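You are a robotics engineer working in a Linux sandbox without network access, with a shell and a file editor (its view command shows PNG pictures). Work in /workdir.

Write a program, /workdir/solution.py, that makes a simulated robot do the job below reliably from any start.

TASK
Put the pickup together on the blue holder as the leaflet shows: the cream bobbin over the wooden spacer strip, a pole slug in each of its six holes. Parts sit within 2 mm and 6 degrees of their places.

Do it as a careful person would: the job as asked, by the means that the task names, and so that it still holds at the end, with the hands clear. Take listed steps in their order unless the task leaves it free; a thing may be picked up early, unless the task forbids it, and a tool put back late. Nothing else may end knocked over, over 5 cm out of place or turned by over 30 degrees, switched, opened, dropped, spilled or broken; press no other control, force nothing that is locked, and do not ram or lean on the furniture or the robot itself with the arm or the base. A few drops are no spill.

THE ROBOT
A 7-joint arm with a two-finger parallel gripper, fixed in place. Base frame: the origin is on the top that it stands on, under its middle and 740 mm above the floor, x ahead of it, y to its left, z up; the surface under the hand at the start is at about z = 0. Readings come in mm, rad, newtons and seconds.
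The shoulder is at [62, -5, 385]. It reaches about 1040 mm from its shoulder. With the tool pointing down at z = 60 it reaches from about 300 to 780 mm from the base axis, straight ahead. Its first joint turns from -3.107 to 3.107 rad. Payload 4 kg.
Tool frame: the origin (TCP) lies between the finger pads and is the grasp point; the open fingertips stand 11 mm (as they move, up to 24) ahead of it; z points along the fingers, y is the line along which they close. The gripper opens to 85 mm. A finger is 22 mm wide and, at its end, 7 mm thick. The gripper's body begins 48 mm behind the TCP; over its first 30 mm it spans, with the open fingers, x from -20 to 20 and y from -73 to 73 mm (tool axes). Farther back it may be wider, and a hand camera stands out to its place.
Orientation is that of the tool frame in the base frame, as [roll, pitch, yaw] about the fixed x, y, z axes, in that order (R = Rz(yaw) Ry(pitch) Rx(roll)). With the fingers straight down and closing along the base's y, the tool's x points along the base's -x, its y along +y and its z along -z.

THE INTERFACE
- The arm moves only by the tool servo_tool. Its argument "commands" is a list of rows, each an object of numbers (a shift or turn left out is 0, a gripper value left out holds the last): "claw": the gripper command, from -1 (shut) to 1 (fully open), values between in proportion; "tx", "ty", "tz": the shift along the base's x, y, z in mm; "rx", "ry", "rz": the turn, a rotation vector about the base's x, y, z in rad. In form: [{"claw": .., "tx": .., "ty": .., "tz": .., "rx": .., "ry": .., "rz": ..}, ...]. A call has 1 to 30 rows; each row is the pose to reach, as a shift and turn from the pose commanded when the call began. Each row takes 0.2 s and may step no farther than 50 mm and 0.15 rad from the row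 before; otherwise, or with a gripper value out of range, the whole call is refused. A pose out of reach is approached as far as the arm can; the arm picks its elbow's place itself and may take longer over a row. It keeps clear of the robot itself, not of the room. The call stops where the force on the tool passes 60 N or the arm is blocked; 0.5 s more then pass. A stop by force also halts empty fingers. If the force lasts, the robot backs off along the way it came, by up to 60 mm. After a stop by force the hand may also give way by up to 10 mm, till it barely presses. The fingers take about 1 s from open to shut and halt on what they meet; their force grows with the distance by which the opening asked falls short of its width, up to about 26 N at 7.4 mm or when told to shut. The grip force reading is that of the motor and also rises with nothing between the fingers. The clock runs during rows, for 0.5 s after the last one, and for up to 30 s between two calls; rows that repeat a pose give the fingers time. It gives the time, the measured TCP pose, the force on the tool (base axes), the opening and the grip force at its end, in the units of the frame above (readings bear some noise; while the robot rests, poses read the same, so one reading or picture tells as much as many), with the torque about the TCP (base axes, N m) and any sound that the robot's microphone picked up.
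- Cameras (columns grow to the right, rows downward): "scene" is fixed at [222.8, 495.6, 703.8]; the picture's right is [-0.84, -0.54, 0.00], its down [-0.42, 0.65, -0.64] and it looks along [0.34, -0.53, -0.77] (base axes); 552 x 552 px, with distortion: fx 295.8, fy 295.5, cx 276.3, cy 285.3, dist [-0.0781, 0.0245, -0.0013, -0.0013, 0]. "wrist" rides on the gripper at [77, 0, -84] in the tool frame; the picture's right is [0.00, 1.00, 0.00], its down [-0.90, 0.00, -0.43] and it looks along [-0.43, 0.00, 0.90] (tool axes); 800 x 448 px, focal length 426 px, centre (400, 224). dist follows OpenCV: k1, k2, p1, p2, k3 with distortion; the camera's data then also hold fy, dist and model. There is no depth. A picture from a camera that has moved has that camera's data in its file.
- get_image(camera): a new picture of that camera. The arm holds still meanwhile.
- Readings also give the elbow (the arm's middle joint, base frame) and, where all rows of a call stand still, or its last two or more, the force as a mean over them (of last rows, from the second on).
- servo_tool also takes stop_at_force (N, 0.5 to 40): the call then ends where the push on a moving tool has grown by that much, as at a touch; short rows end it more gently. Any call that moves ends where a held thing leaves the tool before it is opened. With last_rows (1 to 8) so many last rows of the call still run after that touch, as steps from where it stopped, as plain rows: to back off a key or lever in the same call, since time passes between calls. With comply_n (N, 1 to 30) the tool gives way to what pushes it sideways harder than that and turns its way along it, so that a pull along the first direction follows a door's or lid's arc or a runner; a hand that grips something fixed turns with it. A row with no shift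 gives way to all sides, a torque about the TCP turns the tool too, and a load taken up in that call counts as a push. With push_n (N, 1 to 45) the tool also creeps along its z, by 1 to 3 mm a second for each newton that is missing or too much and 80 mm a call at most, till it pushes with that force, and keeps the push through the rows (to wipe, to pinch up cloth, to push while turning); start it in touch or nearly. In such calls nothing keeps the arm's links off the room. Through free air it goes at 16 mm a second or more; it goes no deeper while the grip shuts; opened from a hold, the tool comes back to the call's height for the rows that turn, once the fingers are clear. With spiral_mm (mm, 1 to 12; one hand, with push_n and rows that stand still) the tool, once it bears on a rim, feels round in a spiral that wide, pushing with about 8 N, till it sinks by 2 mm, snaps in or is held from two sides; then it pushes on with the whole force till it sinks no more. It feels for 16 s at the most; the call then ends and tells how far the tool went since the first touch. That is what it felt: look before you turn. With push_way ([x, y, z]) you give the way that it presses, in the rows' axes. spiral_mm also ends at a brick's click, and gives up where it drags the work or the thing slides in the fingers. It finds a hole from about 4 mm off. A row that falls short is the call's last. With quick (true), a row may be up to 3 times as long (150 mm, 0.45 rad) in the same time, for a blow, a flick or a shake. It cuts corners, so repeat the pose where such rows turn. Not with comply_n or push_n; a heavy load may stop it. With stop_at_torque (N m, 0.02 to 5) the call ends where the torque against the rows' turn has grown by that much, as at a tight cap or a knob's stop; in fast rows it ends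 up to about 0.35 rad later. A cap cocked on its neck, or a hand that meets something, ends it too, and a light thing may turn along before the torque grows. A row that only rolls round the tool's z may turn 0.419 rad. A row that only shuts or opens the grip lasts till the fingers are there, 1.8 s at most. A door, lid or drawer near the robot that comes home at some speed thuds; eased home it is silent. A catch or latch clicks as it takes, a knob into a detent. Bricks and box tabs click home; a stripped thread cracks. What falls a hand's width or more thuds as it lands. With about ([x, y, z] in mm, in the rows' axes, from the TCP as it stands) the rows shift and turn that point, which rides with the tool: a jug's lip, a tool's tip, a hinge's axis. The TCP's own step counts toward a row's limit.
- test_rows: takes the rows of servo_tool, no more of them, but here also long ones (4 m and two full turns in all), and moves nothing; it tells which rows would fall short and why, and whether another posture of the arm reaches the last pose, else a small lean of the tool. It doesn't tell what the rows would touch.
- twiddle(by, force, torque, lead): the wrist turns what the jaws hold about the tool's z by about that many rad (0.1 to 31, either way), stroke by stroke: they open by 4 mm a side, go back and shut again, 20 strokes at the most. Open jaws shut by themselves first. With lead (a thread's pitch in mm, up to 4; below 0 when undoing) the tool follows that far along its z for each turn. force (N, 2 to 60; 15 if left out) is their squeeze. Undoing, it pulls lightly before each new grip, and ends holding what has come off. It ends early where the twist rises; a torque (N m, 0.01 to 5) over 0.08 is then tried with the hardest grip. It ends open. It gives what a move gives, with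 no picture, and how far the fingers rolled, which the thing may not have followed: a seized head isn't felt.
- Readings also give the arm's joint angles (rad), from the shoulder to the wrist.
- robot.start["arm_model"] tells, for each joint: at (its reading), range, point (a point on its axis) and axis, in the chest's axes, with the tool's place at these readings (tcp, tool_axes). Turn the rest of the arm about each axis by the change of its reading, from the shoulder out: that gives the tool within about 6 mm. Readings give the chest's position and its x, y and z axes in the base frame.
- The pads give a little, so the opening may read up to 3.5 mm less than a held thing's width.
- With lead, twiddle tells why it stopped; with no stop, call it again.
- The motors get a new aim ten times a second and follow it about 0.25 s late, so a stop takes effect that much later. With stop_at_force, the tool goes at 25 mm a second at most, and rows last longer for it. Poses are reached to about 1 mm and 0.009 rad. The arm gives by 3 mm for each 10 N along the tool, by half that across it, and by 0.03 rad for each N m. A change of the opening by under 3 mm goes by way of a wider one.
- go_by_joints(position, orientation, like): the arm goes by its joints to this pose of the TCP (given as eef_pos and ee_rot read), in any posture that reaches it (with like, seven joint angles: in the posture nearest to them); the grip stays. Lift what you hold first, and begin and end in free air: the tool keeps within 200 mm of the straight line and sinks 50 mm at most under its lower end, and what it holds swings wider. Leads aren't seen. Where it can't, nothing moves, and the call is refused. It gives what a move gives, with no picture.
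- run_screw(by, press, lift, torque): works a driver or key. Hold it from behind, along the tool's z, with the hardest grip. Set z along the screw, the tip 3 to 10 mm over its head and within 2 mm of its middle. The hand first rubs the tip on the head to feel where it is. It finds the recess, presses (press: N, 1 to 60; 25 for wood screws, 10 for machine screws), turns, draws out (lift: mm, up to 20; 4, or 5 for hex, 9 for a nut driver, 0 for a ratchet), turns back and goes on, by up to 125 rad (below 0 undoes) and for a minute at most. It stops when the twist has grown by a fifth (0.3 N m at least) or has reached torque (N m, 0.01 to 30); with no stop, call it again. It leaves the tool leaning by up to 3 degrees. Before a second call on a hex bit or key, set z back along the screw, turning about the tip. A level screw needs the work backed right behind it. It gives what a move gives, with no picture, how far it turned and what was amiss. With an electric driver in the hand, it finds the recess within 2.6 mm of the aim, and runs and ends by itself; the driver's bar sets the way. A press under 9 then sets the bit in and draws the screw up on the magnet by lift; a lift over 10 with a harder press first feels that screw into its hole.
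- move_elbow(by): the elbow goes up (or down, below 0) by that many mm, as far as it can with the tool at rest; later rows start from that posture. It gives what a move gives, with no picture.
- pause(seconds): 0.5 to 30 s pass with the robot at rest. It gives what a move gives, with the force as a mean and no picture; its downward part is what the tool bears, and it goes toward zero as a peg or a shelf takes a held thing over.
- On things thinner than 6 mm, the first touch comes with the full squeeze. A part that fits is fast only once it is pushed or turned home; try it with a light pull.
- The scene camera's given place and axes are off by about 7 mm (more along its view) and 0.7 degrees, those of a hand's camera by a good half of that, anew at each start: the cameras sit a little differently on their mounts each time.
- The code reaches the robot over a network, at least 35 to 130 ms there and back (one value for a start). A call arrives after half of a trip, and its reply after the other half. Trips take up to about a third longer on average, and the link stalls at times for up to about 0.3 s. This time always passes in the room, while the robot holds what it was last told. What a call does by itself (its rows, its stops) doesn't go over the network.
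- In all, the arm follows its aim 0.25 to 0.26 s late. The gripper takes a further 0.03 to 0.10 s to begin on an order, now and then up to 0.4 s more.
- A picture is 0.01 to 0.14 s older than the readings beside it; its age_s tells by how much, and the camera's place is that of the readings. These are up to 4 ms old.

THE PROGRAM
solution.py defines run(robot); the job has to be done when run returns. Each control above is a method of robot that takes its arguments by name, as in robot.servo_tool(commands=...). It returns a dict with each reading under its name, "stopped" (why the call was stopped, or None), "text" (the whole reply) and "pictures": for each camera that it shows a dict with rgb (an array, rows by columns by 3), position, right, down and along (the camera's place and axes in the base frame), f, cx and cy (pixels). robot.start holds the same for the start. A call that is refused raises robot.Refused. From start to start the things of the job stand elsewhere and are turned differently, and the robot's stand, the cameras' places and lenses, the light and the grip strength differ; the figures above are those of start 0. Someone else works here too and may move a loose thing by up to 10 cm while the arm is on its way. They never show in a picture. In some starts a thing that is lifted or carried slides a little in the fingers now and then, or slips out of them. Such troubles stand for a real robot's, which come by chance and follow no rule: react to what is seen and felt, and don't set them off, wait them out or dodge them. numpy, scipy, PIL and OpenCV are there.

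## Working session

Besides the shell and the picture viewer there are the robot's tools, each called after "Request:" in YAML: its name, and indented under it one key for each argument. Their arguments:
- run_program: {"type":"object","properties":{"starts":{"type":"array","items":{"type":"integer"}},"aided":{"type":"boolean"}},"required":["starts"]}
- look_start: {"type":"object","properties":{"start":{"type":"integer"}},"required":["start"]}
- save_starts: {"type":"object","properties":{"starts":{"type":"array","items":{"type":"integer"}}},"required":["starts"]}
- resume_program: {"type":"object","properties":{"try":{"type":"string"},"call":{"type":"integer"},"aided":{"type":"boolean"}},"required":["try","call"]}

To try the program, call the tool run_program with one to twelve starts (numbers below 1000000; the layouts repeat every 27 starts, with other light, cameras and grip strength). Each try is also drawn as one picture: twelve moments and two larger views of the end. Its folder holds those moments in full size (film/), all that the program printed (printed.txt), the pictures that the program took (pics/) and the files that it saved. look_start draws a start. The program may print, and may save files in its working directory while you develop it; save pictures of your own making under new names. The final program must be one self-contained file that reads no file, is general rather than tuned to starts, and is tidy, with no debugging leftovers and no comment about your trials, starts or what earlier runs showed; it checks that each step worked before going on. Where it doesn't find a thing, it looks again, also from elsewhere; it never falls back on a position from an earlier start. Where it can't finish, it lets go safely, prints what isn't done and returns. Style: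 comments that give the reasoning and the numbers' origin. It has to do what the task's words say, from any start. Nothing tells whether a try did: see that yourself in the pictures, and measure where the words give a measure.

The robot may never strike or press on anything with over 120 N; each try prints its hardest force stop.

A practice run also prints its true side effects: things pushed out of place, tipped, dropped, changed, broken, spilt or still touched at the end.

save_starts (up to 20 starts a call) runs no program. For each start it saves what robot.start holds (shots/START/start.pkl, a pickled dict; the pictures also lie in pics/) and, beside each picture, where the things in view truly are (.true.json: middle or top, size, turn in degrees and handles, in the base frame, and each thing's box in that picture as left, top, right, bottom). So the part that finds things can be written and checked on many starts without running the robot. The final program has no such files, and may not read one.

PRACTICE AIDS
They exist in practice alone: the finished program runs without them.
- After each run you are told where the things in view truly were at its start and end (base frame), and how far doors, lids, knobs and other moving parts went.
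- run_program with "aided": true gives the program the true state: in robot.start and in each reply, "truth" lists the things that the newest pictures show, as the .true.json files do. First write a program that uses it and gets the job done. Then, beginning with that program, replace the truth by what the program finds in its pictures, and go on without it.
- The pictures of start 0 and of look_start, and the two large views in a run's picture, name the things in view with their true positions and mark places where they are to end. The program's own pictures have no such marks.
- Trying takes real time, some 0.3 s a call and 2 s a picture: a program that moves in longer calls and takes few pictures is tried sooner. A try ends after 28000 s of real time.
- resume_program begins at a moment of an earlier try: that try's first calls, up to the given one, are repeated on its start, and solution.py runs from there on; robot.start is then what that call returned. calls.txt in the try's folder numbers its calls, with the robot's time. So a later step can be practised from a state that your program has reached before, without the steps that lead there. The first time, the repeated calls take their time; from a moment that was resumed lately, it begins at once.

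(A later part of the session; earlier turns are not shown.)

Request:
run_program:
  starts: [1028,1029,1030,1031,1032,1033,1034,1035,1036,1037]

```text
start 1028: the program ran to its end; ended at 582 s after 521 calls; force stops 0; side effects: none; picture: runs/046_start1028/film.png
truly, at the start (base frame, mm): pickup baseplate middle [610.0, 440.0, 20.0], turned -180.0 degrees; bar magnet middle [491.0, 480.0, 11.0], turned -35.0 degrees; spacer strip middle [610.0, 331.0, 19.0], turned -180.0 degrees; black bobbin middle [186.0, 389.0, 6.0], turned 147.0 degrees; cream bobbin middle [412.0, 478.0, 15.0], turned -28.0 degrees; switch tip middle [510.0, -20.0, 23.0], turned -180.0 degrees; thumbwheel middle [510.0, 20.0, 25.0], turned 180.0 degrees; thumbwheel middle [510.0, 60.0, 25.0], turned 180.0 degrees; dome knob middle [583.0, -26.0, 9.0], turned -180.0 degrees; thumbwheel block middle [510.0, 20.0, 15.0], turned -180.0 degrees; dome knob middle [583.0, 32.0, 9.0], turned -180.0 degrees; dome knob middle [583.0, 90.0, 9.0], turned -180.0 degrees; pick tin middle [405.0, 96.0, 9.0], turned 178.0 degrees; tailpiece middle [520.0, 190.0, 7.0], turned 177.0 degrees; saddle bridge middle [583.0, 190.0, 7.0], turned -177.0 degrees; string box middle [405.0, 172.0, 9.0], turned -177.0 degrees
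truly, at the end (base frame, mm): pickup baseplate middle [471.0, 395.0, 36.0], turned -180.0 degrees; spacer strip middle [471.0, 386.0, 36.0], turned 0.0 degrees; black bobbin middle [471.0, 405.0, 45.0], turned -180.0 degrees; cream bobbin middle [470.0, 386.0, 44.0], turned 0.0 degrees; pole slug middle [485.0, 386.0, 45.0], turned 166.0 degrees; pole slug middle [495.0, 386.0, 45.0], turned 164.0 degrees; pole slug middle [465.0, 386.0, 45.0], turned -18.0 degrees; pole slug middle [455.0, 386.0, 45.0], turned -46.0 degrees; pole slug middle [445.0, 386.0, 45.0], turned -49.0 degrees; pole slug middle [475.0, 386.0, 45.0], turned -30.0 degrees; knob box middle [405.0, 250.0, 11.0], turned 176.0 degrees; pickup holder middle [470.0, 395.0, 20.0], turned -180.0 degrees; pickup parts board middle [470.0, 395.0, 9.0], turned -180.0 degrees; string box middle [405.0, 172.0, 9.0], turned -177.0 degrees; tailpiece middle [520.0, 190.0, 7.0], turned 177.0 degrees; green mailer left inner wall middle [296.0, 175.0, 2.0], turned to -0.0 degrees (shut 90.0, open 0.0)
truly, parts that move: green mailer left front ear turns from 90 (shut) to 0 (open) degrees: -0 at the start, -0 to -0 on the way, -0 at the end; green mailer left inner wall turns from 90 (shut) to 0 (open) degrees: -0 at the start, -0 to -0 on the way, -0 at the end; green mailer left wall top turns from 90 (shut) to 0 (open) degrees: -0 at the start, -0 to -0 on the way, -0 at the end; green mailer left outer wall turns from 90 (shut) to 0 (open) degrees: -0 at the start, -0 to -0 on the way, -0 at the end; green mailer left back ear turns from 90 (shut) to 0 (open) degrees: 0 at the start, 0 to 0 on the way, 0 at the end; green mailer front wall turns from 90 (shut) to 0 (open) degrees: 0 at the start, 0 to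 0 on the way, 0 at the end; green mailer back wall turns from 90 (shut) to 0 (open) degrees: -0 at the start, -0 to -0 on the way, -0 at the end; green mailer right front ear turns from 90 (shut) to 0 (open) degrees: -0 at the start, -0 to -0 on the way, -0 at the end
pole slug: stopped in row 3: the held thing left the tool; the commanded pose is now the measured one
The pickup is put together.

start 1029: the program ran to its end; ended at 500 s after 481 calls; force stops 0; side effects: none; picture: runs/046_start1029/film.png
truly, at the start (base frame, mm): pickup baseplate middle [636.0, 444.0, 20.0], turned -76.0 degrees; bar magnet middle [618.0, 240.0, 2.0], turned 9.0 degrees; spacer strip middle [660.0, 331.0, 19.0], turned -180.0 degrees; black bobbin middle [342.0, 318.0, 15.0], turned 35.0 degrees; cream bobbin middle [601.0, 283.0, 6.0], turned -175.0 degrees; pole slug middle [523.0, 521.0, 7.0], turned 180.0 degrees; pole slug middle [455.0, 508.0, 7.0], turned 6.0 degrees; pole slug middle [500.0, 300.0, 7.0], turned 141.0 degrees; pole slug middle [378.0, 387.0, 16.0], turned 140.0 degrees; pole slug middle [281.0, 434.0, 7.0], turned -78.0 degrees; green mailer right front ear middle [33.0, 256.0, 2.0], turned to -0.0 degrees (shut 90.0, open 0.0); green mailer front wall middle [150.0, 257.0, 2.0], turned to 0.0 degrees (shut 90.0, open 0.0); green mailer left front ear middle [267.0, 256.0, 2.0], turned to -0.0 degrees (shut 90.0, open 0.0); green mailer middle [150.0, 175.0, 2.0], turned 180.0 degrees; green mailer right outer wall middle [21.0, 175.0, 2.0], turned to -0.0 degrees (shut 90.0, open 0.0)
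truly, at the end (base frame, mm): pickup baseplate middle [521.0, 395.0, 36.0], turned 180.0 degrees; black bobbin middle [521.0, 405.0, 45.0], turned 0.0 degrees; cream bobbin middle [521.0, 385.0, 44.0], turned 180.0 degrees; pole slug middle [495.0, 385.0, 45.0], turned 135.0 degrees; pole slug middle [516.0, 385.0, 45.0], turned -19.0 degrees; pole slug middle [526.0, 385.0, 45.0], turned 40.0 degrees; pole slug middle [546.0, 385.0, 45.0], turned 105.0 degrees; pole slug middle [536.0, 385.0, 45.0], turned -130.0 degrees; pole slug middle [506.0, 385.0, 45.0], turned 4.0 degrees; knob box middle [455.0, 250.0, 11.0], turned 176.0 degrees; pickup holder middle [520.0, 395.0, 20.0], turned -180.0 degrees; pickup parts board middle [520.0, 395.0, 9.0], turned -180.0 degrees; string box middle [455.0, 172.0, 9.0], turned -177.0 degrees; tailpiece middle [570.0, 190.0, 7.0], turned 177.0 degrees; green mailer left inner wall middle [346.0, 175.0, 2.0], turned to -0.0 degrees (shut 90.0, open 0.0); saddle bridge middle [633.0, 190.0, 7.0], turned -177.0 degrees
truly, parts that move: green mailer right front ear turns from 90 (shut) to 0 (open) degrees: -0 at the start, -0 to -0 on the way, -0 at the end; green mailer front wall turns from 90 (shut) to 0 (open) degrees: 0 at the start, 0 to 0 on the way, 0 at the end; green mailer left front ear turns from 90 (shut) to 0 (open) degrees: -0 at the start, -0 to -0 on the way, -0 at the end; green mailer right outer wall turns from 90 (shut) to 0 (open) degrees: -0 at the start, -0 to -0 on the way, -0 at the end; green mailer left inner wall turns from 90 (shut) to 0 (open) degrees: -0 at the start, -0 to -0 on the way, -0 at the end; green mailer left wall top turns from 90 (shut) to 0 (open) degrees: -0 at the start, -0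 to -0 on the way, -0 at the end; green mailer left outer wall turns from 90 (shut) to 0 (open) degrees: -0 at the start, -0 to -0 on the way, -0 at the end; green mailer left back ear turns from 90 (shut) to 0 (open) degrees: 0 at the start, 0 to 0 on the way, 0 at the end
The pickup is put together.

start 1030: the program ran to its end; ended at 767 s after 629 calls; force stops 0; side effects: none; picture: runs/046_start1030/film.png
truly, at the start (base frame, mm): pickup baseplate middle [484.0, -71.0, 11.0], turned 140.0 degrees; bar magnet middle [579.0, -62.0, 16.0], turned -34.0 degrees; spacer strip middle [524.0, -56.0, 19.0], turned 135.0 degrees; black bobbin middle [203.0, 111.0, 8.0], turned -132.0 degrees; cream bobbin middle [619.0, -11.0, 15.0], turned -152.0 degrees; pole slug middle [332.0, 89.0, 2.0], turned 138.0 degrees; pole slug middle [577.0, 25.0, 16.0], turned -167.0 degrees; pole slug middle [506.0, 162.0, 16.0], turned 80.0 degrees; pole slug middle [475.0, 247.0, 7.0], turned -134.0 degrees; pickup holder middle [470.0, 88.0, 20.0], turned 135.0 degrees; pickup parts board middle [470.0, 88.0, 9.0], turned 135.0 degrees; green mailer left front ear middle [150.0, 193.0, 2.0], turned to -0.0 degrees (shut 90.0, open 0.0); knob box middle [322.0, 32.0, 11.0], turned 131.0 degrees
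truly, at the end (base frame, mm): pickup baseplate middle [471.0, 88.0, 36.0], turned 135.0 degrees; black bobbin middle [477.0, 95.0, 45.0], turned -45.0 degrees; cream bobbin middle [464.0, 81.0, 45.0], turned 135.0 degrees; pole slug middle [453.0, 92.0, 45.0], turned 148.0 degrees; pole slug middle [481.0, 63.0, 45.0], turned 120.0 degrees; pole slug middle [446.0, 98.0, 45.0], turned -116.0 degrees; pole slug middle [474.0, 70.0, 45.0], turned 149.0 degrees; pole slug middle [467.0, 77.0, 45.0], turned 54.0 degrees; pole slug middle [461.0, 85.0, 45.0], turned 150.0 degrees; pickup holder middle [470.0, 88.0, 20.0], turned 135.0 degrees; pickup parts board middle [470.0, 88.0, 9.0], turned 135.0 degrees; knob box middle [322.0, 32.0, 11.0], turned 131.0 degrees; string box middle [267.0, -23.0, 9.0], turned 138.0 degrees; tailpiece middle [361.0, -92.0, 7.0], turned 132.0 degrees; saddle bridge middle [405.0, -136.0, 7.0], turned 138.0 degrees; pick tin middle [213.0, -77.0, 9.0], turned 133.0 degrees
truly, parts that move: green mailer left front ear turns from 90 (shut) to 0 (open) degrees: -0 at the start, -0 to -0 on the way, 0 at the end; green mailer left inner wall turns from 90 (shut) to 0 (open) degrees: 0 at the start, 0 to 0 on the way, -0 at the end; green mailer left wall top turns from 90 (shut) to 0 (open) degrees: -0 at the start, -0 to -0 on the way, -0 at the end; green mailer left outer wall turns from 90 (shut) to 0 (open) degrees: -0 at the start, -0 to -0 on the way, 0 at the end; green mailer front wall turns from 90 (shut) to 0 (open) degrees: 0 at the start, 0 to 0 on the way, 0 at the end; green mailer back wall turns from 90 (shut) to 0 (open) degrees: -0 at the start, -0 to -0 on the way, -0 at the end; green mailer right front ear turns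 from 90 (shut) to 0 (open) degrees: -0 at the start, -0 to -0 on the way, 0 at the end; green mailer right outer wall turns from 90 (shut) to 0 (open) degrees: -0 at the start, -0 to -0 on the way, -0 at the end
pole slug: stopped in row 16: the held thing left the tool; the commanded pose is now the measured one
The pickup is put together.

start 1031: the program ran to its end; ended at 807 s after 673 calls; force stops 0; side effects: none; picture: runs/046_start1031/film.png
truly, at the start (base frame, mm): pickup baseplate middle [503.0, 480.0, 20.0], turned 16.0 degrees; bar magnet middle [666.0, 386.0, 11.0], turned -174.0 degrees; spacer strip middle [610.0, 331.0, 19.0], turned -180.0 degrees; black bobbin middle [262.0, 308.0, 15.0], turned 5.0 degrees; cream bobbin middle [554.0, 260.0, 6.0], turned 155.0 degrees; pole slug middle [216.0, 485.0, 7.0], turned -160.0 degrees; pole slug middle [433.0, 477.0, 16.0], turned 175.0 degrees; pole slug middle [270.0, 364.0, 16.0], turned -89.0 degrees; pole slug middle [646.0, 496.0, 7.0], turned 128.0 degrees; pole slug middle [208.0, 419.0, 7.0], turned -106.0 degrees; green mailer left front ear middle [217.0, 256.0, 2.0], turned to -0.0 degrees (shut 90.0, open 0.0); green mailer front wall middle [100.0, 257.0, 2.0], turned to 0.0 degrees (shut 90.0, open 0.0); knob box middle [405.0, 250.0, 11.0], turned 176.0 degrees; green mailer left outer wall middle [229.0, 175.0, 2.0], turned to -0.0 degrees (shut 90.0, open 0.0); pickup holder middle [470.0, 395.0, 20.0], turned -180.0 degrees; green mailer left wall top middle [263.0, 175.0, 2.0], turned to -0.0 degrees (shut 90.0, open 0.0)
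truly, at the end (base frame, mm): pickup baseplate middle [471.0, 396.0, 36.0], turned -180.0 degrees; black bobbin middle [470.0, 405.0, 45.0], turned 0.0 degrees; cream bobbin middle [471.0, 385.0, 44.0], turned 0.0 degrees; pole slug middle [446.0, 386.0, 45.0], turned 149.0 degrees; pole slug middle [496.0, 386.0, 45.0], turned 136.0 degrees; pole slug middle [466.0, 386.0, 45.0], turned -142.0 degrees; pole slug middle [456.0, 386.0, 45.0], turned 106.0 degrees; pole slug middle [486.0, 386.0, 45.0], turned -131.0 degrees; pole slug middle [476.0, 386.0, 45.0], turned 175.0 degrees; knob box middle [405.0, 250.0, 11.0], turned 176.0 degrees; pickup holder middle [470.0, 395.0, 20.0], turned -180.0 degrees; pickup parts board middle [470.0, 395.0, 9.0], turned 180.0 degrees; string box middle [405.0, 172.0, 9.0], turned -177.0 degrees; tailpiece middle [526.0, 204.0, 7.0], turned 174.0 degrees; green mailer left inner wall middle [296.0, 175.0, 2.0], turned to -0.0 degrees (shut 90.0, open 0.0); saddle bridge middle [583.0, 190.0, 7.0], turned -177.0 degrees
truly, parts that move: green mailer left front ear turns from 90 (shut) to 0 (open) degrees: -0 at the start, -0 to -0 on the way, -0 at the end; green mailer front wall turns from 90 (shut) to 0 (open) degrees: 0 at the start, 0 to 0 on the way, 0 at the end; green mailer left outer wall turns from 90 (shut) to 0 (open) degrees: -0 at the start, -0 to -0 on the way, -0 at the end; green mailer left wall top turns from 90 (shut) to 0 (open) degrees: -0 at the start, -0 to -0 on the way, -0 at the end; green mailer left inner wall turns from 90 (shut) to 0 (open) degrees: -0 at the start, -0 to -0 on the way, -0 at the end; green mailer left back ear turns from 90 (shut) to 0 (open) degrees: 0 at the start, 0 to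 0 on the way, 0 at the end; green mailer back wall turns from 90 (shut) to 0 (open) degrees: -0 at the start, -0 to -0 on the way, -0 at the end; green mailer right front ear turns from 90 (shut) to 0 (open) degrees: -0 at the start, -0 to -0 on the way, -0 at the end
magnet: stopped in row 8: the held thing left the tool; the commanded pose is now the measured one
magnet: the fingers didn't get it
magnet: the fingers didn't get it
black bobbin: the fingers didn't get it
The pickup is put together.

start 1032: the program ran to its end; ended at 558 s after 503 calls; force stops 0; side effects: none; picture: runs/046_start1032/film.png
truly, at the start (base frame, mm): pickup baseplate middle [636.0, 464.0, 20.0], turned -19.0 degrees; bar magnet middle [660.0, 342.0, 11.0], turned 84.0 degrees; spacer strip middle [610.0, 331.0, 19.0], turned -180.0 degrees; black bobbin middle [198.0, 425.0, 6.0], turned -80.0 degrees; cream bobbin middle [541.0, 249.0, 6.0], turned -23.0 degrees; pole slug middle [549.0, 455.0, 16.0], turned 64.0 degrees; pole slug middle [521.0, 480.0, 16.0], turned 53.0 degrees; pole slug middle [512.0, 443.0, 16.0], turned 128.0 degrees; pole slug middle [400.0, 346.0, 16.0], turned -130.0 degrees; knob box middle [405.0, 250.0, 11.0], turned 176.0 degrees; pickup holder middle [470.0, 395.0, 20.0], turned -180.0 degrees; pickup parts board middle [470.0, 395.0, 9.0], turned -180.0 degrees; string box middle [405.0, 172.0, 9.0], turned -177.0 degrees; tailpiece middle [520.0, 190.0, 7.0], turned 177.0 degrees; saddle bridge middle [583.0, 190.0, 7.0], turned -177.0 degrees; pick tin middle [405.0, 96.0, 9.0], turned 178.0 degrees
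truly, at the end (base frame, mm): pickup baseplate middle [471.0, 395.0, 36.0], turned -180.0 degrees; black bobbin middle [471.0, 405.0, 45.0], turned -180.0 degrees; cream bobbin middle [471.0, 385.0, 44.0], turned 0.0 degrees; pole slug middle [466.0, 385.0, 45.0], turned 1.0 degrees; pole slug middle [476.0, 385.0, 45.0], turned 26.0 degrees; pole slug middle [486.0, 385.0, 45.0], turned -161.0 degrees; pole slug middle [456.0, 386.0, 45.0], turned -148.0 degrees; pole slug middle [446.0, 385.0, 45.0], turned -51.0 degrees; pole slug middle [496.0, 385.0, 45.0], turned -135.0 degrees; pickup holder middle [470.0, 395.0, 20.0], turned -180.0 degrees; pickup parts board middle [470.0, 395.0, 9.0], turned 180.0 degrees; knob box middle [405.0, 250.0, 11.0], turned 176.0 degrees; string box middle [405.0, 172.0, 9.0], turned -177.0 degrees; tailpiece middle [520.0, 190.0, 7.0], turned 177.0 degrees; saddle bridge middle [583.0, 190.0, 7.0], turned -177.0 degrees; green mailer left inner wall middle [296.0, 175.0, 2.0], turned to -0.0 degrees (shut 90.0, open 0.0)
truly, parts that move: green mailer left inner wall turns from 90 (shut) to 0 (open) degrees: -0 at the start, -0 to -0 on the way, -0 at the end; green mailer left front ear turns from 90 (shut) to 0 (open) degrees: -0 at the start, -0 to -0 on the way, -0 at the end; green mailer left wall top turns from 90 (shut) to 0 (open) degrees: -0 at the start, -0 to -0 on the way, -0 at the end; green mailer left outer wall turns from 90 (shut) to 0 (open) degrees: -0 at the start, -0 to -0 on the way, -0 at the end; green mailer left back ear turns from 90 (shut) to 0 (open) degrees: 0 at the start, 0 to 0 on the way, 0 at the end; green mailer front wall turns from 90 (shut) to 0 (open) degrees: 0 at the start, 0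 to 0 on the way, 0 at the end; green mailer back wall turns from 90 (shut) to 0 (open) degrees: -0 at the start, -0 to -0 on the way, -0 at the end; green mailer right front ear turns from 90 (shut) to 0 (open) degrees: -0 at the start, -0 to -0 on the way, -0 at the end
The pickup is put together.

start 1033: the program ran to its end; ended at 629 s after 594 calls; force stops 0; side effects: none; picture: runs/046_start1033/film.png
truly, at the start (base frame, mm): pickup baseplate middle [568.0, 406.0, 20.0], turned 88.0 degrees; bar magnet middle [491.0, 502.0, 8.0], turned 121.0 degrees; spacer strip middle [610.0, 331.0, 19.0], turned 180.0 degrees; black bobbin middle [520.0, 230.0, 6.0], turned 135.0 degrees; cream bobbin middle [332.0, 512.0, 6.0], turned -9.0 degrees; pole slug middle [320.0, 331.0, 16.0], turned 167.0 degrees; pole slug middle [534.0, 342.0, 16.0], turned -88.0 degrees; pole slug middle [226.0, 443.0, 7.0], turned -57.0 degrees; pole slug middle [481.0, 349.0, 16.0], turned -113.0 degrees; pole slug middle [452.0, 316.0, 16.0], turned 91.0 degrees; pole slug middle [356.0, 381.0, 16.0], turned -103.0 degrees; green mailer left front ear middle [217.0, 256.0, 2.0], turned to -0.0 degrees (shut 90.0, open 0.0); green mailer front wall middle [100.0, 257.0, 2.0], turned to 0.0 degrees (shut 90.0, open 0.0); green mailer left outer wall middle [229.0, 175.0, 2.0], turned to -0.0 degrees (shut 90.0, open 0.0); green mailer left wall top middle [263.0, 175.0, 2.0], turned to -0.0 degrees (shut 90.0, open 0.0); knob box middle [405.0, 250.0, 11.0], turned 176.0 degrees
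truly, at the end (base frame, mm): pickup baseplate middle [471.0, 395.0, 36.0], turned -180.0 degrees; black bobbin middle [471.0, 404.0, 45.0], turned -180.0 degrees; cream bobbin middle [471.0, 386.0, 44.0], turned 0.0 degrees; pole slug middle [486.0, 385.0, 45.0], turned 138.0 degrees; pole slug middle [466.0, 386.0, 45.0], turned -93.0 degrees; pole slug middle [456.0, 385.0, 45.0], turned -153.0 degrees; pole slug middle [445.0, 386.0, 45.0], turned 162.0 degrees; pole slug middle [475.0, 385.0, 45.0], turned 46.0 degrees; pole slug middle [496.0, 385.0, 45.0], turned -164.0 degrees; pickup holder middle [470.0, 395.0, 20.0], turned -180.0 degrees; pickup parts board middle [470.0, 395.0, 9.0], turned -180.0 degrees; knob box middle [405.0, 250.0, 11.0], turned 176.0 degrees; string box middle [405.0, 172.0, 9.0], turned -177.0 degrees; saddle bridge middle [583.0, 190.0, 7.0], turned -177.0 degrees; green mailer left inner wall middle [296.0, 175.0, 2.0], turned to -0.0 degrees (shut 90.0, open 0.0); green mailer left front ear middle [217.0, 256.0, 2.0], turned to -0.0 degrees (shut 90.0, open 0.0)
truly, parts that move: green mailer left front ear turns from 90 (shut) to 0 (open) degrees: -0 at the start, -0 to -0 on the way, -0 at the end; green mailer front wall turns from 90 (shut) to 0 (open) degrees: 0 at the start, 0 to 0 on the way, 0 at the end; green mailer left outer wall turns from 90 (shut) to 0 (open) degrees: -0 at the start, -0 to -0 on the way, -0 at the end; green mailer left wall top turns from 90 (shut) to 0 (open) degrees: -0 at the start, -0 to -0 on the way, -0 at the end; green mailer left inner wall turns from 90 (shut) to 0 (open) degrees: -0 at the start, -0 to -0 on the way, -0 at the end; green mailer left back ear turns from 90 (shut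) to 0 (open) degrees: 0 at the start, 0 to 0 on the way, 0 at the end; green mailer back wall turns from 90 (shut) to 0 (open) degrees: -0 at the start, -0 to -0 on the way, -0 at the end; green mailer right front ear turns from 90 (shut) to 0 (open) degrees: -0 at the start, -0 to -0 on the way, -0 at the end
baseplate: the fingers didn't get it
pole slug: stopped in row 13: the held thing left the tool; the commanded pose is now the measured one
The pickup is put together.

start 1034: the program ran to its end; ended at 831 s after 756 calls; force stops 0; side effects: none; picture: runs/046_start1034/film.png
truly, at the start (base frame, mm): pickup baseplate middle [630.0, 507.0, 13.0], turned 169.0 degrees; bar magnet middle [420.0, 464.0, 11.0], turned -159.0 degrees; spacer strip middle [610.0, 331.0, 19.0], turned 180.0 degrees; black bobbin middle [357.0, 323.0, 15.0], turned -146.0 degrees; cream bobbin middle [263.0, 495.0, 10.0], turned 17.0 degrees; pole slug middle [554.0, 316.0, 16.0], turned -31.0 degrees; pole slug middle [500.0, 476.0, 16.0], turned -28.0 degrees; pole slug middle [392.0, 386.0, 16.0], turned 21.0 degrees; pick tin middle [405.0, 96.0, 9.0], turned 178.0 degrees; string box middle [405.0, 172.0, 9.0], turned -177.0 degrees; thumbwheel middle [510.0, 60.0, 25.0], turned 180.0 degrees; knob box middle [405.0, 250.0, 11.0], turned 176.0 degrees; thumbwheel middle [510.0, 20.0, 25.0], turned 180.0 degrees; tailpiece middle [520.0, 190.0, 7.0], turned 177.0 degrees; green mailer left inner wall middle [296.0, 175.0, 2.0], turned to -0.0 degrees (shut 90.0, open 0.0); thumbwheel block middle [510.0, 20.0, 15.0], turned -180.0 degrees
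truly, at the end (base frame, mm): pickup baseplate middle [470.0, 395.0, 36.0], turned -179.0 degrees; black bobbin middle [469.0, 405.0, 45.0], turned 180.0 degrees; cream bobbin middle [470.0, 385.0, 44.0], turned 1.0 degrees; pole slug middle [495.0, 385.0, 45.0], turned -66.0 degrees; pole slug middle [446.0, 385.0, 45.0], turned -74.0 degrees; pole slug middle [476.0, 385.0, 45.0], turned 17.0 degrees; pole slug middle [465.0, 385.0, 45.0], turned -164.0 degrees; pole slug middle [455.0, 385.0, 45.0], turned 1.0 degrees; pole slug middle [485.0, 385.0, 45.0], turned -151.0 degrees; knob box middle [405.0, 250.0, 11.0], turned 176.0 degrees; pickup holder middle [470.0, 395.0, 20.0], turned 180.0 degrees; pickup parts board middle [470.0, 395.0, 9.0], turned -180.0 degrees; string box middle [405.0, 172.0, 9.0], turned -177.0 degrees; tailpiece middle [520.0, 190.0, 7.0], turned 177.0 degrees; green mailer left inner wall middle [296.0, 175.0, 2.0], turned to -0.0 degrees (shut 90.0, open 0.0); pick tin middle [405.0, 96.0, 9.0], turned 178.0 degrees
truly, parts that move: green mailer left inner wall turns from 90 (shut) to 0 (open) degrees: -0 at the start, -0 to -0 on the way, -0 at the end; green mailer left front ear turns from 90 (shut) to 0 (open) degrees: -0 at the start, -0 to -0 on the way, -0 at the end; green mailer left wall top turns from 90 (shut) to 0 (open) degrees: -0 at the start, -0 to -0 on the way, -0 at the end; green mailer left outer wall turns from 90 (shut) to 0 (open) degrees: -0 at the start, -0 to -0 on the way, -0 at the end; green mailer left back ear turns from 90 (shut) to 0 (open) degrees: 0 at the start, 0 to 0 on the way, 0 at the end; green mailer front wall turns from 90 (shut) to 0 (open) degrees: 0 at the start, 0 to 0 on the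 way, 0 at the end; green mailer back wall turns from 90 (shut) to 0 (open) degrees: -0 at the start, -0 to -0 on the way, -0 at the end; green mailer right front ear turns from 90 (shut) to 0 (open) degrees: -0 at the start, -0 to -0 on the way, -0 at the end
baseplate: it wasn't found
baseplate: it didn't go in
The pickup is put together.

start 1035: the program ran to its end; ended at 677 s after 678 calls; force stops 0; side effects: none; picture: runs/046_start1035/film.png
truly, at the start (base frame, mm): pickup baseplate middle [742.0, -120.0, 20.0], turned 135.0 degrees; bar magnet middle [723.0, -214.0, 14.0], turned 115.0 degrees; spacer strip middle [665.0, -197.0, 19.0], turned 135.0 degrees; black bobbin middle [584.0, -203.0, 6.0], turned -43.0 degrees; cream bobbin middle [513.0, 2.0, 15.0], turned 177.0 degrees; pole slug middle [658.0, -120.0, 16.0], turned 81.0 degrees; pole slug middle [518.0, -165.0, 7.0], turned 16.0 degrees; pole slug middle [403.0, -11.0, 7.0], turned 150.0 degrees; pole slug middle [764.0, -88.0, 16.0], turned 178.0 degrees; tailpiece middle [502.0, -233.0, 7.0], turned 132.0 degrees; thumbwheel middle [403.0, -318.0, 25.0], turned 135.0 degrees; saddle bridge middle [547.0, -278.0, 7.0], turned 138.0 degrees; string box middle [408.0, -165.0, 9.0], turned 138.0 degrees; dome knob middle [476.0, -349.0, 9.0], turned 135.0 degrees; knob box middle [463.0, -110.0, 11.0], turned 131.0 degrees; pick tin middle [354.0, -218.0, 9.0], turned 133.0 degrees
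truly, at the end (base frame, mm): pickup baseplate middle [612.0, -53.0, 36.0], turned 135.0 degrees; black bobbin middle [619.0, -46.0, 45.0], turned -46.0 degrees; cream bobbin middle [604.0, -61.0, 44.0], turned 135.0 degrees; pole slug middle [615.0, -71.0, 45.0], turned 91.0 degrees; pole slug middle [608.0, -64.0, 45.0], turned -5.0 degrees; pole slug middle [622.0, -78.0, 45.0], turned 103.0 degrees; pole slug middle [601.0, -57.0, 45.0], turned 120.0 degrees; pole slug middle [587.0, -43.0, 45.0], turned -177.0 degrees; pole slug middle [594.0, -50.0, 45.0], turned 98.0 degrees; pickup holder middle [612.0, -53.0, 20.0], turned 135.0 degrees; pickup parts board middle [612.0, -53.0, 9.0], turned 135.0 degrees; knob box middle [463.0, -110.0, 11.0], turned 131.0 degrees; string box middle [408.0, -165.0, 9.0], turned 138.0 degrees; tailpiece middle [502.0, -233.0, 7.0], turned 132.0 degrees; saddle bridge middle [547.0, -278.0, 7.0], turned 138.0 degrees; green mailer left inner wall middle [333.0, -85.0, 2.0], turned to -0.0 degrees (shut 90.0, open 0.0)
truly, parts that move: green mailer left front ear turns from 90 (shut) to 0 (open) degrees: -0 at the start, -0 to -0 on the way, -0 at the end; green mailer left inner wall turns from 90 (shut) to 0 (open) degrees: -0 at the start, -0 to -0 on the way, -0 at the end; green mailer left wall top turns from 90 (shut) to 0 (open) degrees: -0 at the start, -0 to -0 on the way, -0 at the end; green mailer left outer wall turns from 90 (shut) to 0 (open) degrees: -0 at the start, -0 to -0 on the way, -0 at the end; green mailer left back ear turns from 90 (shut) to 0 (open) degrees: 0 at the start, 0 to 0 on the way, 0 at the end; green mailer front wall turns from 90 (shut) to 0 (open) degrees: 0 at the start, 0 to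 0 on the way, 0 at the end; green mailer back wall turns from 90 (shut) to 0 (open) degrees: -0 at the start, -0 to -0 on the way, -0 at the end; green mailer right front ear turns from 90 (shut) to 0 (open) degrees: -0 at the start, -0 to -0 on the way, -0 at the end
pole slug: stopped in row 7: the held thing left the tool; the commanded pose is now the measured one
The pickup is put together.

start 1036: the program ran to its end; ended at 518 s after 480 calls; force stops 0; side effects: none; picture: runs/046_start1036/film.png
truly, at the start (base frame, mm): pickup baseplate middle [654.0, 455.0, 20.0], turned 158.0 degrees; bar magnet middle [396.0, 363.0, 11.0], turned 4.0 degrees; spacer strip middle [660.0, 331.0, 19.0], turned -180.0 degrees; black bobbin middle [450.0, 479.0, 15.0], turned -72.0 degrees; cream bobbin middle [254.0, 432.0, 6.0], turned -84.0 degrees; pole slug middle [387.0, 260.0, 7.0], turned -40.0 degrees; green mailer front wall middle [150.0, 257.0, 2.0], turned to 0.0 degrees (shut 90.0, open 0.0); green mailer left front ear middle [267.0, 256.0, 2.0], turned to -0.0 degrees (shut 90.0, open 0.0); green mailer right front ear middle [33.0, 256.0, 2.0], turned to -0.0 degrees (shut 90.0, open 0.0); pickup holder middle [520.0, 395.0, 20.0], turned -180.0 degrees; pickup parts board middle [520.0, 395.0, 9.0], turned -180.0 degrees; green mailer middle [150.0, 175.0, 2.0], turned 180.0 degrees; green mailer left outer wall middle [279.0, 175.0, 2.0], turned to -0.0 degrees (shut 90.0, open 0.0); green mailer left wall top middle [313.0, 175.0, 2.0], turned to -0.0 degrees (shut 90.0, open 0.0); knob box middle [455.0, 250.0, 11.0], turned 176.0 degrees; green mailer left inner wall middle [346.0, 175.0, 2.0], turned to -0.0 degrees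 (shut 90.0, open 0.0)
truly, at the end (base frame, mm): pickup baseplate middle [521.0, 396.0, 36.0], turned -180.0 degrees; black bobbin middle [521.0, 405.0, 45.0], turned 179.0 degrees; cream bobbin middle [521.0, 385.0, 44.0], turned 0.0 degrees; pole slug middle [516.0, 386.0, 45.0], turned 18.0 degrees; pole slug middle [546.0, 386.0, 45.0], turned -53.0 degrees; pole slug middle [496.0, 385.0, 45.0], turned -65.0 degrees; pole slug middle [526.0, 386.0, 45.0], turned 19.0 degrees; pole slug middle [505.0, 386.0, 45.0], turned -167.0 degrees; pole slug middle [535.0, 386.0, 45.0], turned 11.0 degrees; pickup holder middle [520.0, 395.0, 20.0], turned -180.0 degrees; pickup parts board middle [520.0, 395.0, 9.0], turned -180.0 degrees; knob box middle [455.0, 250.0, 11.0], turned 176.0 degrees; string box middle [455.0, 172.0, 9.0], turned -177.0 degrees; tailpiece middle [570.0, 190.0, 7.0], turned 177.0 degrees; saddle bridge middle [633.0, 190.0, 7.0], turned -177.0 degrees; green mailer left inner wall middle [346.0, 175.0, 2.0], turned to -0.0 degrees (shut 90.0, open 0.0)
truly, parts that move: green mailer front wall turns from 90 (shut) to 0 (open) degrees: 0 at the start, 0 to 0 on the way, 0 at the end; green mailer left front ear turns from 90 (shut) to 0 (open) degrees: -0 at the start, -0 to -0 on the way, -0 at the end; green mailer right front ear turns from 90 (shut) to 0 (open) degrees: -0 at the start, -0 to -0 on the way, -0 at the end; green mailer left outer wall turns from 90 (shut) to 0 (open) degrees: -0 at the start, -0 to -0 on the way, -0 at the end; green mailer left wall top turns from 90 (shut) to 0 (open) degrees: -0 at the start, -0 to -0 on the way, -0 at the end; green mailer left inner wall turns from 90 (shut) to 0 (open) degrees: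 -0 at the start, -0 to -0 on the way, -0 at the end; green mailer left back ear turns from 90 (shut) to 0 (open) degrees: 0 at the start, 0 to 0 on the way, 0 at the end; green mailer back wall turns from 90 (shut) to 0 (open) degrees: -0 at the start, -0 to -0 on the way, -0 at the end
The pickup is put together.

start 1037: the program ran to its end; ended at 639 s after 615 calls; force stops 0; side effects: none; picture: runs/046_start1037/film.png
truly, at the start (base frame, mm): pickup baseplate middle [617.0, 403.0, 20.0], turned -89.0 degrees; bar magnet middle [306.0, 267.0, 2.0], turned 96.0 degrees; spacer strip middle [610.0, 331.0, 19.0], turned 180.0 degrees; black bobbin middle [188.0, 456.0, 6.0], turned -140.0 degrees; cream bobbin middle [477.0, 467.0, 15.0], turned 36.0 degrees; pole slug middle [603.0, 256.0, 7.0], turned 124.0 degrees; pole slug middle [470.0, 247.0, 7.0], turned 42.0 degrees; pole slug middle [503.0, 313.0, 16.0], turned 66.0 degrees; thumbwheel middle [510.0, 60.0, 25.0], turned 180.0 degrees; dome knob middle [583.0, 90.0, 9.0], turned -180.0 degrees; tailpiece middle [520.0, 190.0, 7.0], turned 177.0 degrees; thumbwheel middle [510.0, 20.0, 25.0], turned 180.0 degrees; saddle bridge middle [583.0, 190.0, 7.0], turned -177.0 degrees; dome knob middle [583.0, 32.0, 9.0], turned -180.0 degrees; thumbwheel block middle [510.0, 20.0, 15.0], turned -180.0 degrees; switch tip middle [510.0, -20.0, 23.0], turned -180.0 degrees
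truly, at the end (base frame, mm): pickup baseplate middle [471.0, 396.0, 36.0], turned -180.0 degrees; black bobbin middle [471.0, 405.0, 45.0], turned -180.0 degrees; cream bobbin middle [471.0, 385.0, 44.0], turned 0.0 degrees; pole slug middle [486.0, 386.0, 45.0], turned 154.0 degrees; pole slug middle [466.0, 385.0, 45.0], turned 10.0 degrees; pole slug middle [446.0, 385.0, 45.0], turned -111.0 degrees; pole slug middle [496.0, 386.0, 45.0], turned 79.0 degrees; pole slug middle [476.0, 385.0, 45.0], turned 15.0 degrees; pole slug middle [456.0, 386.0, 45.0], turned 44.0 degrees; pickup holder middle [470.0, 395.0, 20.0], turned -180.0 degrees; pickup parts board middle [470.0, 395.0, 9.0], turned 180.0 degrees; knob box middle [405.0, 250.0, 11.0], turned 176.0 degrees; string box middle [405.0, 172.0, 9.0], turned -177.0 degrees; tailpiece middle [520.0, 190.0, 7.0], turned 177.0 degrees; green mailer left inner wall middle [296.0, 175.0, 2.0], turned to -0.0 degrees (shut 90.0, open 0.0); green mailer left front ear middle [217.0, 256.0, 2.0], turned to -0.0 degrees (shut 90.0, open 0.0)
truly, parts that move: green mailer left front ear turns from 90 (shut) to 0 (open) degrees: -0 at the start, -0 to -0 on the way, -0 at the end; green mailer left inner wall turns from 90 (shut) to 0 (open) degrees: -0 at the start, -0 to -0 on the way, -0 at the end; green mailer left wall top turns from 90 (shut) to 0 (open) degrees: -0 at the start, -0 to -0 on the way, -0 at the end; green mailer left outer wall turns from 90 (shut) to 0 (open) degrees: -0 at the start, -0 to -0 on the way, -0 at the end; green mailer left back ear turns from 90 (shut) to 0 (open) degrees: 0 at the start, 0 to 0 on the way, 0 at the end; green mailer front wall turns from 90 (shut) to 0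 (open) degrees: 0 at the start, 0 to 0 on the way, 0 at the end; green mailer back wall turns from 90 (shut) to 0 (open) degrees: -0 at the start, -0 to -0 on the way, -0 at the end; green mailer right front ear turns from 90 (shut) to 0 (open) degrees: -0 at the start, -0 to -0 on the way, -0 at the end
pole slug: stopped in row 6: the held thing left the tool; the commanded pose is now the measured one
pole slug: the fingers didn't get it
The pickup is put together.
```

```bash
cd /workdir && md5sum solution.py && timeout 300 python3 tools/hidden.py 046; ls
```

```text
c042e9c038652528e542f2b0f152be6a  solution.py
__pycache__
pics
runs
shots
solution.py
src
start0
tools
```

View /workdir/pics/hid.png

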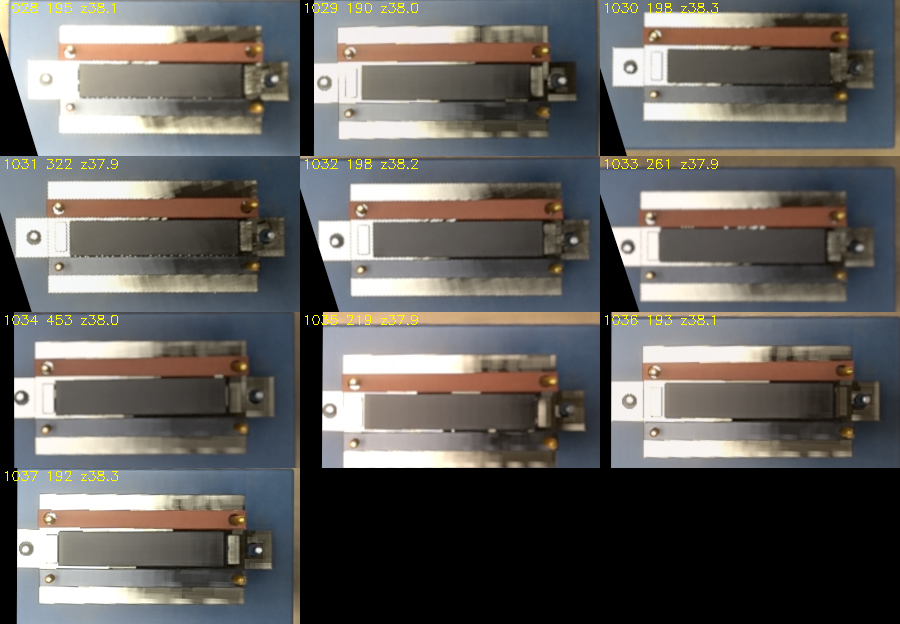

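```bash
cd /workdir && ls runs | tail -15; cat tools/hidden.py; cat runs/046_1034/printed.txt 2>/dev/null
```

```text
045_start1023
045_start1024
045_start1025
045_start1026
045_start1027
046_start1028
046_start1029
046_start1030
046_start1031
046_start1032
046_start1033
046_start1034
046_start1035
046_start1036
046_start1037
# hidden.py RUN -> pics/hid.png: spacer and magnet before they are covered, seen from above
import sys,glob,json,cv2,numpy as np
sys.path.insert(0,'/workdir')
from solution import CAMERA,inv,pose
HOLD=[((611.9,-52.8),135),((470,395.1),180),((520,395),180),((470.2,88.6),135)]
def cam(f):
    j=json.load(open(f[:-4]+'.json')); return np.array(j['position']),np.array([j['right'],j['down'],j['along']]),j['f']
def rect(f,h,z,s=3):
    p,R,fo=cam(f); a=np.radians(h[1])
    y,x=np.mgrid[-26*s:26*s,-50*s:50*s]/s; y=-y
    P=np.dstack([h[0][0]+x*np.cos(a)-y*np.sin(a),h[0][1]+x*np.sin(a)+y*np.cos(a),0*x+z])
    L=(P-p)@R.T
    u,v=400+fo*L[...,0]/L[...,2],224+fo*L[...,1]/L[...,2]
    return cv2.remap(cv2.imread(f),u.astype('f4'),v.astype('f4'),cv2.INTER_LINEAR)
tiles=[]
for d in sorted(sum((glob.glob(f'/workdir/runs/{r}_*') for r in sys.argv[1:]),[])):
    fs=sorted(glob.glob(d+'/pics/*_wrist.png'),key=lambda f:int(f.split('/')[-1].split('_')[0]))
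    T=[pose(cam(f)[0],cam(f)[1].T)@inv(CAMERA) for f in fs]
    tip=np.array([t[:3,3]+24.2*t[:3,2] for t in T])
    k=np.flatnonzero(abs(tip[:,2]-24.7)<2)[0]; h=min(HOLD,key=lambda h:np.linalg.norm(tip[k,:2]-h[0]))
    c=[i for i in range(k+2,len(fs)-1) if abs(tip[i,2]-38.8)<2.5 and np.linalg.norm(tip[i,:2]-h[0])<14 and tip[i-1,2]>60 and tip[i+1,2]>45 and np.linalg.norm(tip[i-1]-tip[i])>35]
    i=c[-1]-2 if c else 0
    im=rect(fs[i],h,38.7); im=np.uint8(255*(im/255)**0.75); cv2.putText(im,d[-4:]+' '+fs[i].split('/')[-1][:3]+(f' z{tip[c[-1],2]:.1f}' if c else ''),(2,12),0,0.45,(0,255,255),1); tiles.append(im)
tiles+=[0*tiles[0]]*(-len(tiles)%3)
cv2.imwrite('/workdir/pics/hid.png',np.vstack([np.hstack(tiles[i:i+3]) for i in range(0,len(tiles),3)]))
```

```bash
cd /workdir && cat runs/046_start1034/printed.txt; head -80 runs/046_start1034/calls.txt | cut -c1-200; ls runs/046_start1034
```

```text
baseplate: it wasn't found
baseplate: it didn't go in
The pickup is put together.
1 2.4 s servo_tool
2 2.5 s get_image
3 4.7 s servo_tool
4 4.8 s get_image
5 7.4 s servo_tool
6 7.5 s get_image
7 9.7 s servo_tool
8 9.7 s get_image
9 12.9 s servo_tool
10 13.0 s get_image
11 15.6 s servo_tool
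12 15.7 s get_image
13 18.3 s servo_tool
14 18.4 s get_image
15 20.3 s servo_tool
16 21.6 s servo_tool
17 24.3 s servo_tool
18 24.4 s get_image
19 25.1 s servo_tool
20 25.2 s get_image
21 27.0 s servo_tool
22 30.1 s servo_tool
23 33.3 s servo_tool
24 33.3 s get_image
25 35.9 s servo_tool
26 36.0 s get_image
27 37.4 s servo_tool
28 37.4 s get_image
29 38.6 s servo_tool
30 38.7 s get_image
31 39.9 s servo_tool
32 40.0 s get_image
33 41.2 s servo_tool
34 41.2 s get_image
35 45.0 s servo_tool
36 45.1 s get_image
37 46.3 s servo_tool
38 46.4 s get_image
39 47.6 s servo_tool
40 47.6 s get_image
41 48.8 s servo_tool
42 48.9 s get_image
43 50.1 s servo_tool
44 50.2 s get_image
45 51.6 s servo_tool
46 51.7 s get_image
47 56.0 s servo_tool
48 56.0 s get_image
49 57.2 s servo_tool
50 57.3 s get_image
51 58.5 s servo_tool
52 58.6 s get_image
53 59.8 s servo_tool
54 59.9 s get_image
55 61.0 s servo_tool
56 61.1 s get_image
57 62.3 s servo_tool
58 62.4 s get_image
59 96.6 s servo_tool
60 96.7 s get_image
61 98.7 s servo_tool
62 100.8 s servo_tool
63 102.9 s go_by_joints
64 105.8 s servo_tool
65 105.9 s get_image
66 107.9 s servo_tool
67 107.9 s get_image
68 109.1 s servo_tool
69 109.2 s get_image
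70 110.4 s servo_tool
71 110.5 s get_image
72 111.7 s servo_tool
73 111.8 s get_image
74 115.2 s servo_tool
75 115.2 s get_image
76 116.4 s servo_tool
77 116.5 s get_image
78 118.5 s servo_tool
79 118.6 s get_image
80 119.8 s servo_tool
calls.txt
film
film.png
pics
printed.txt
solution.py
```

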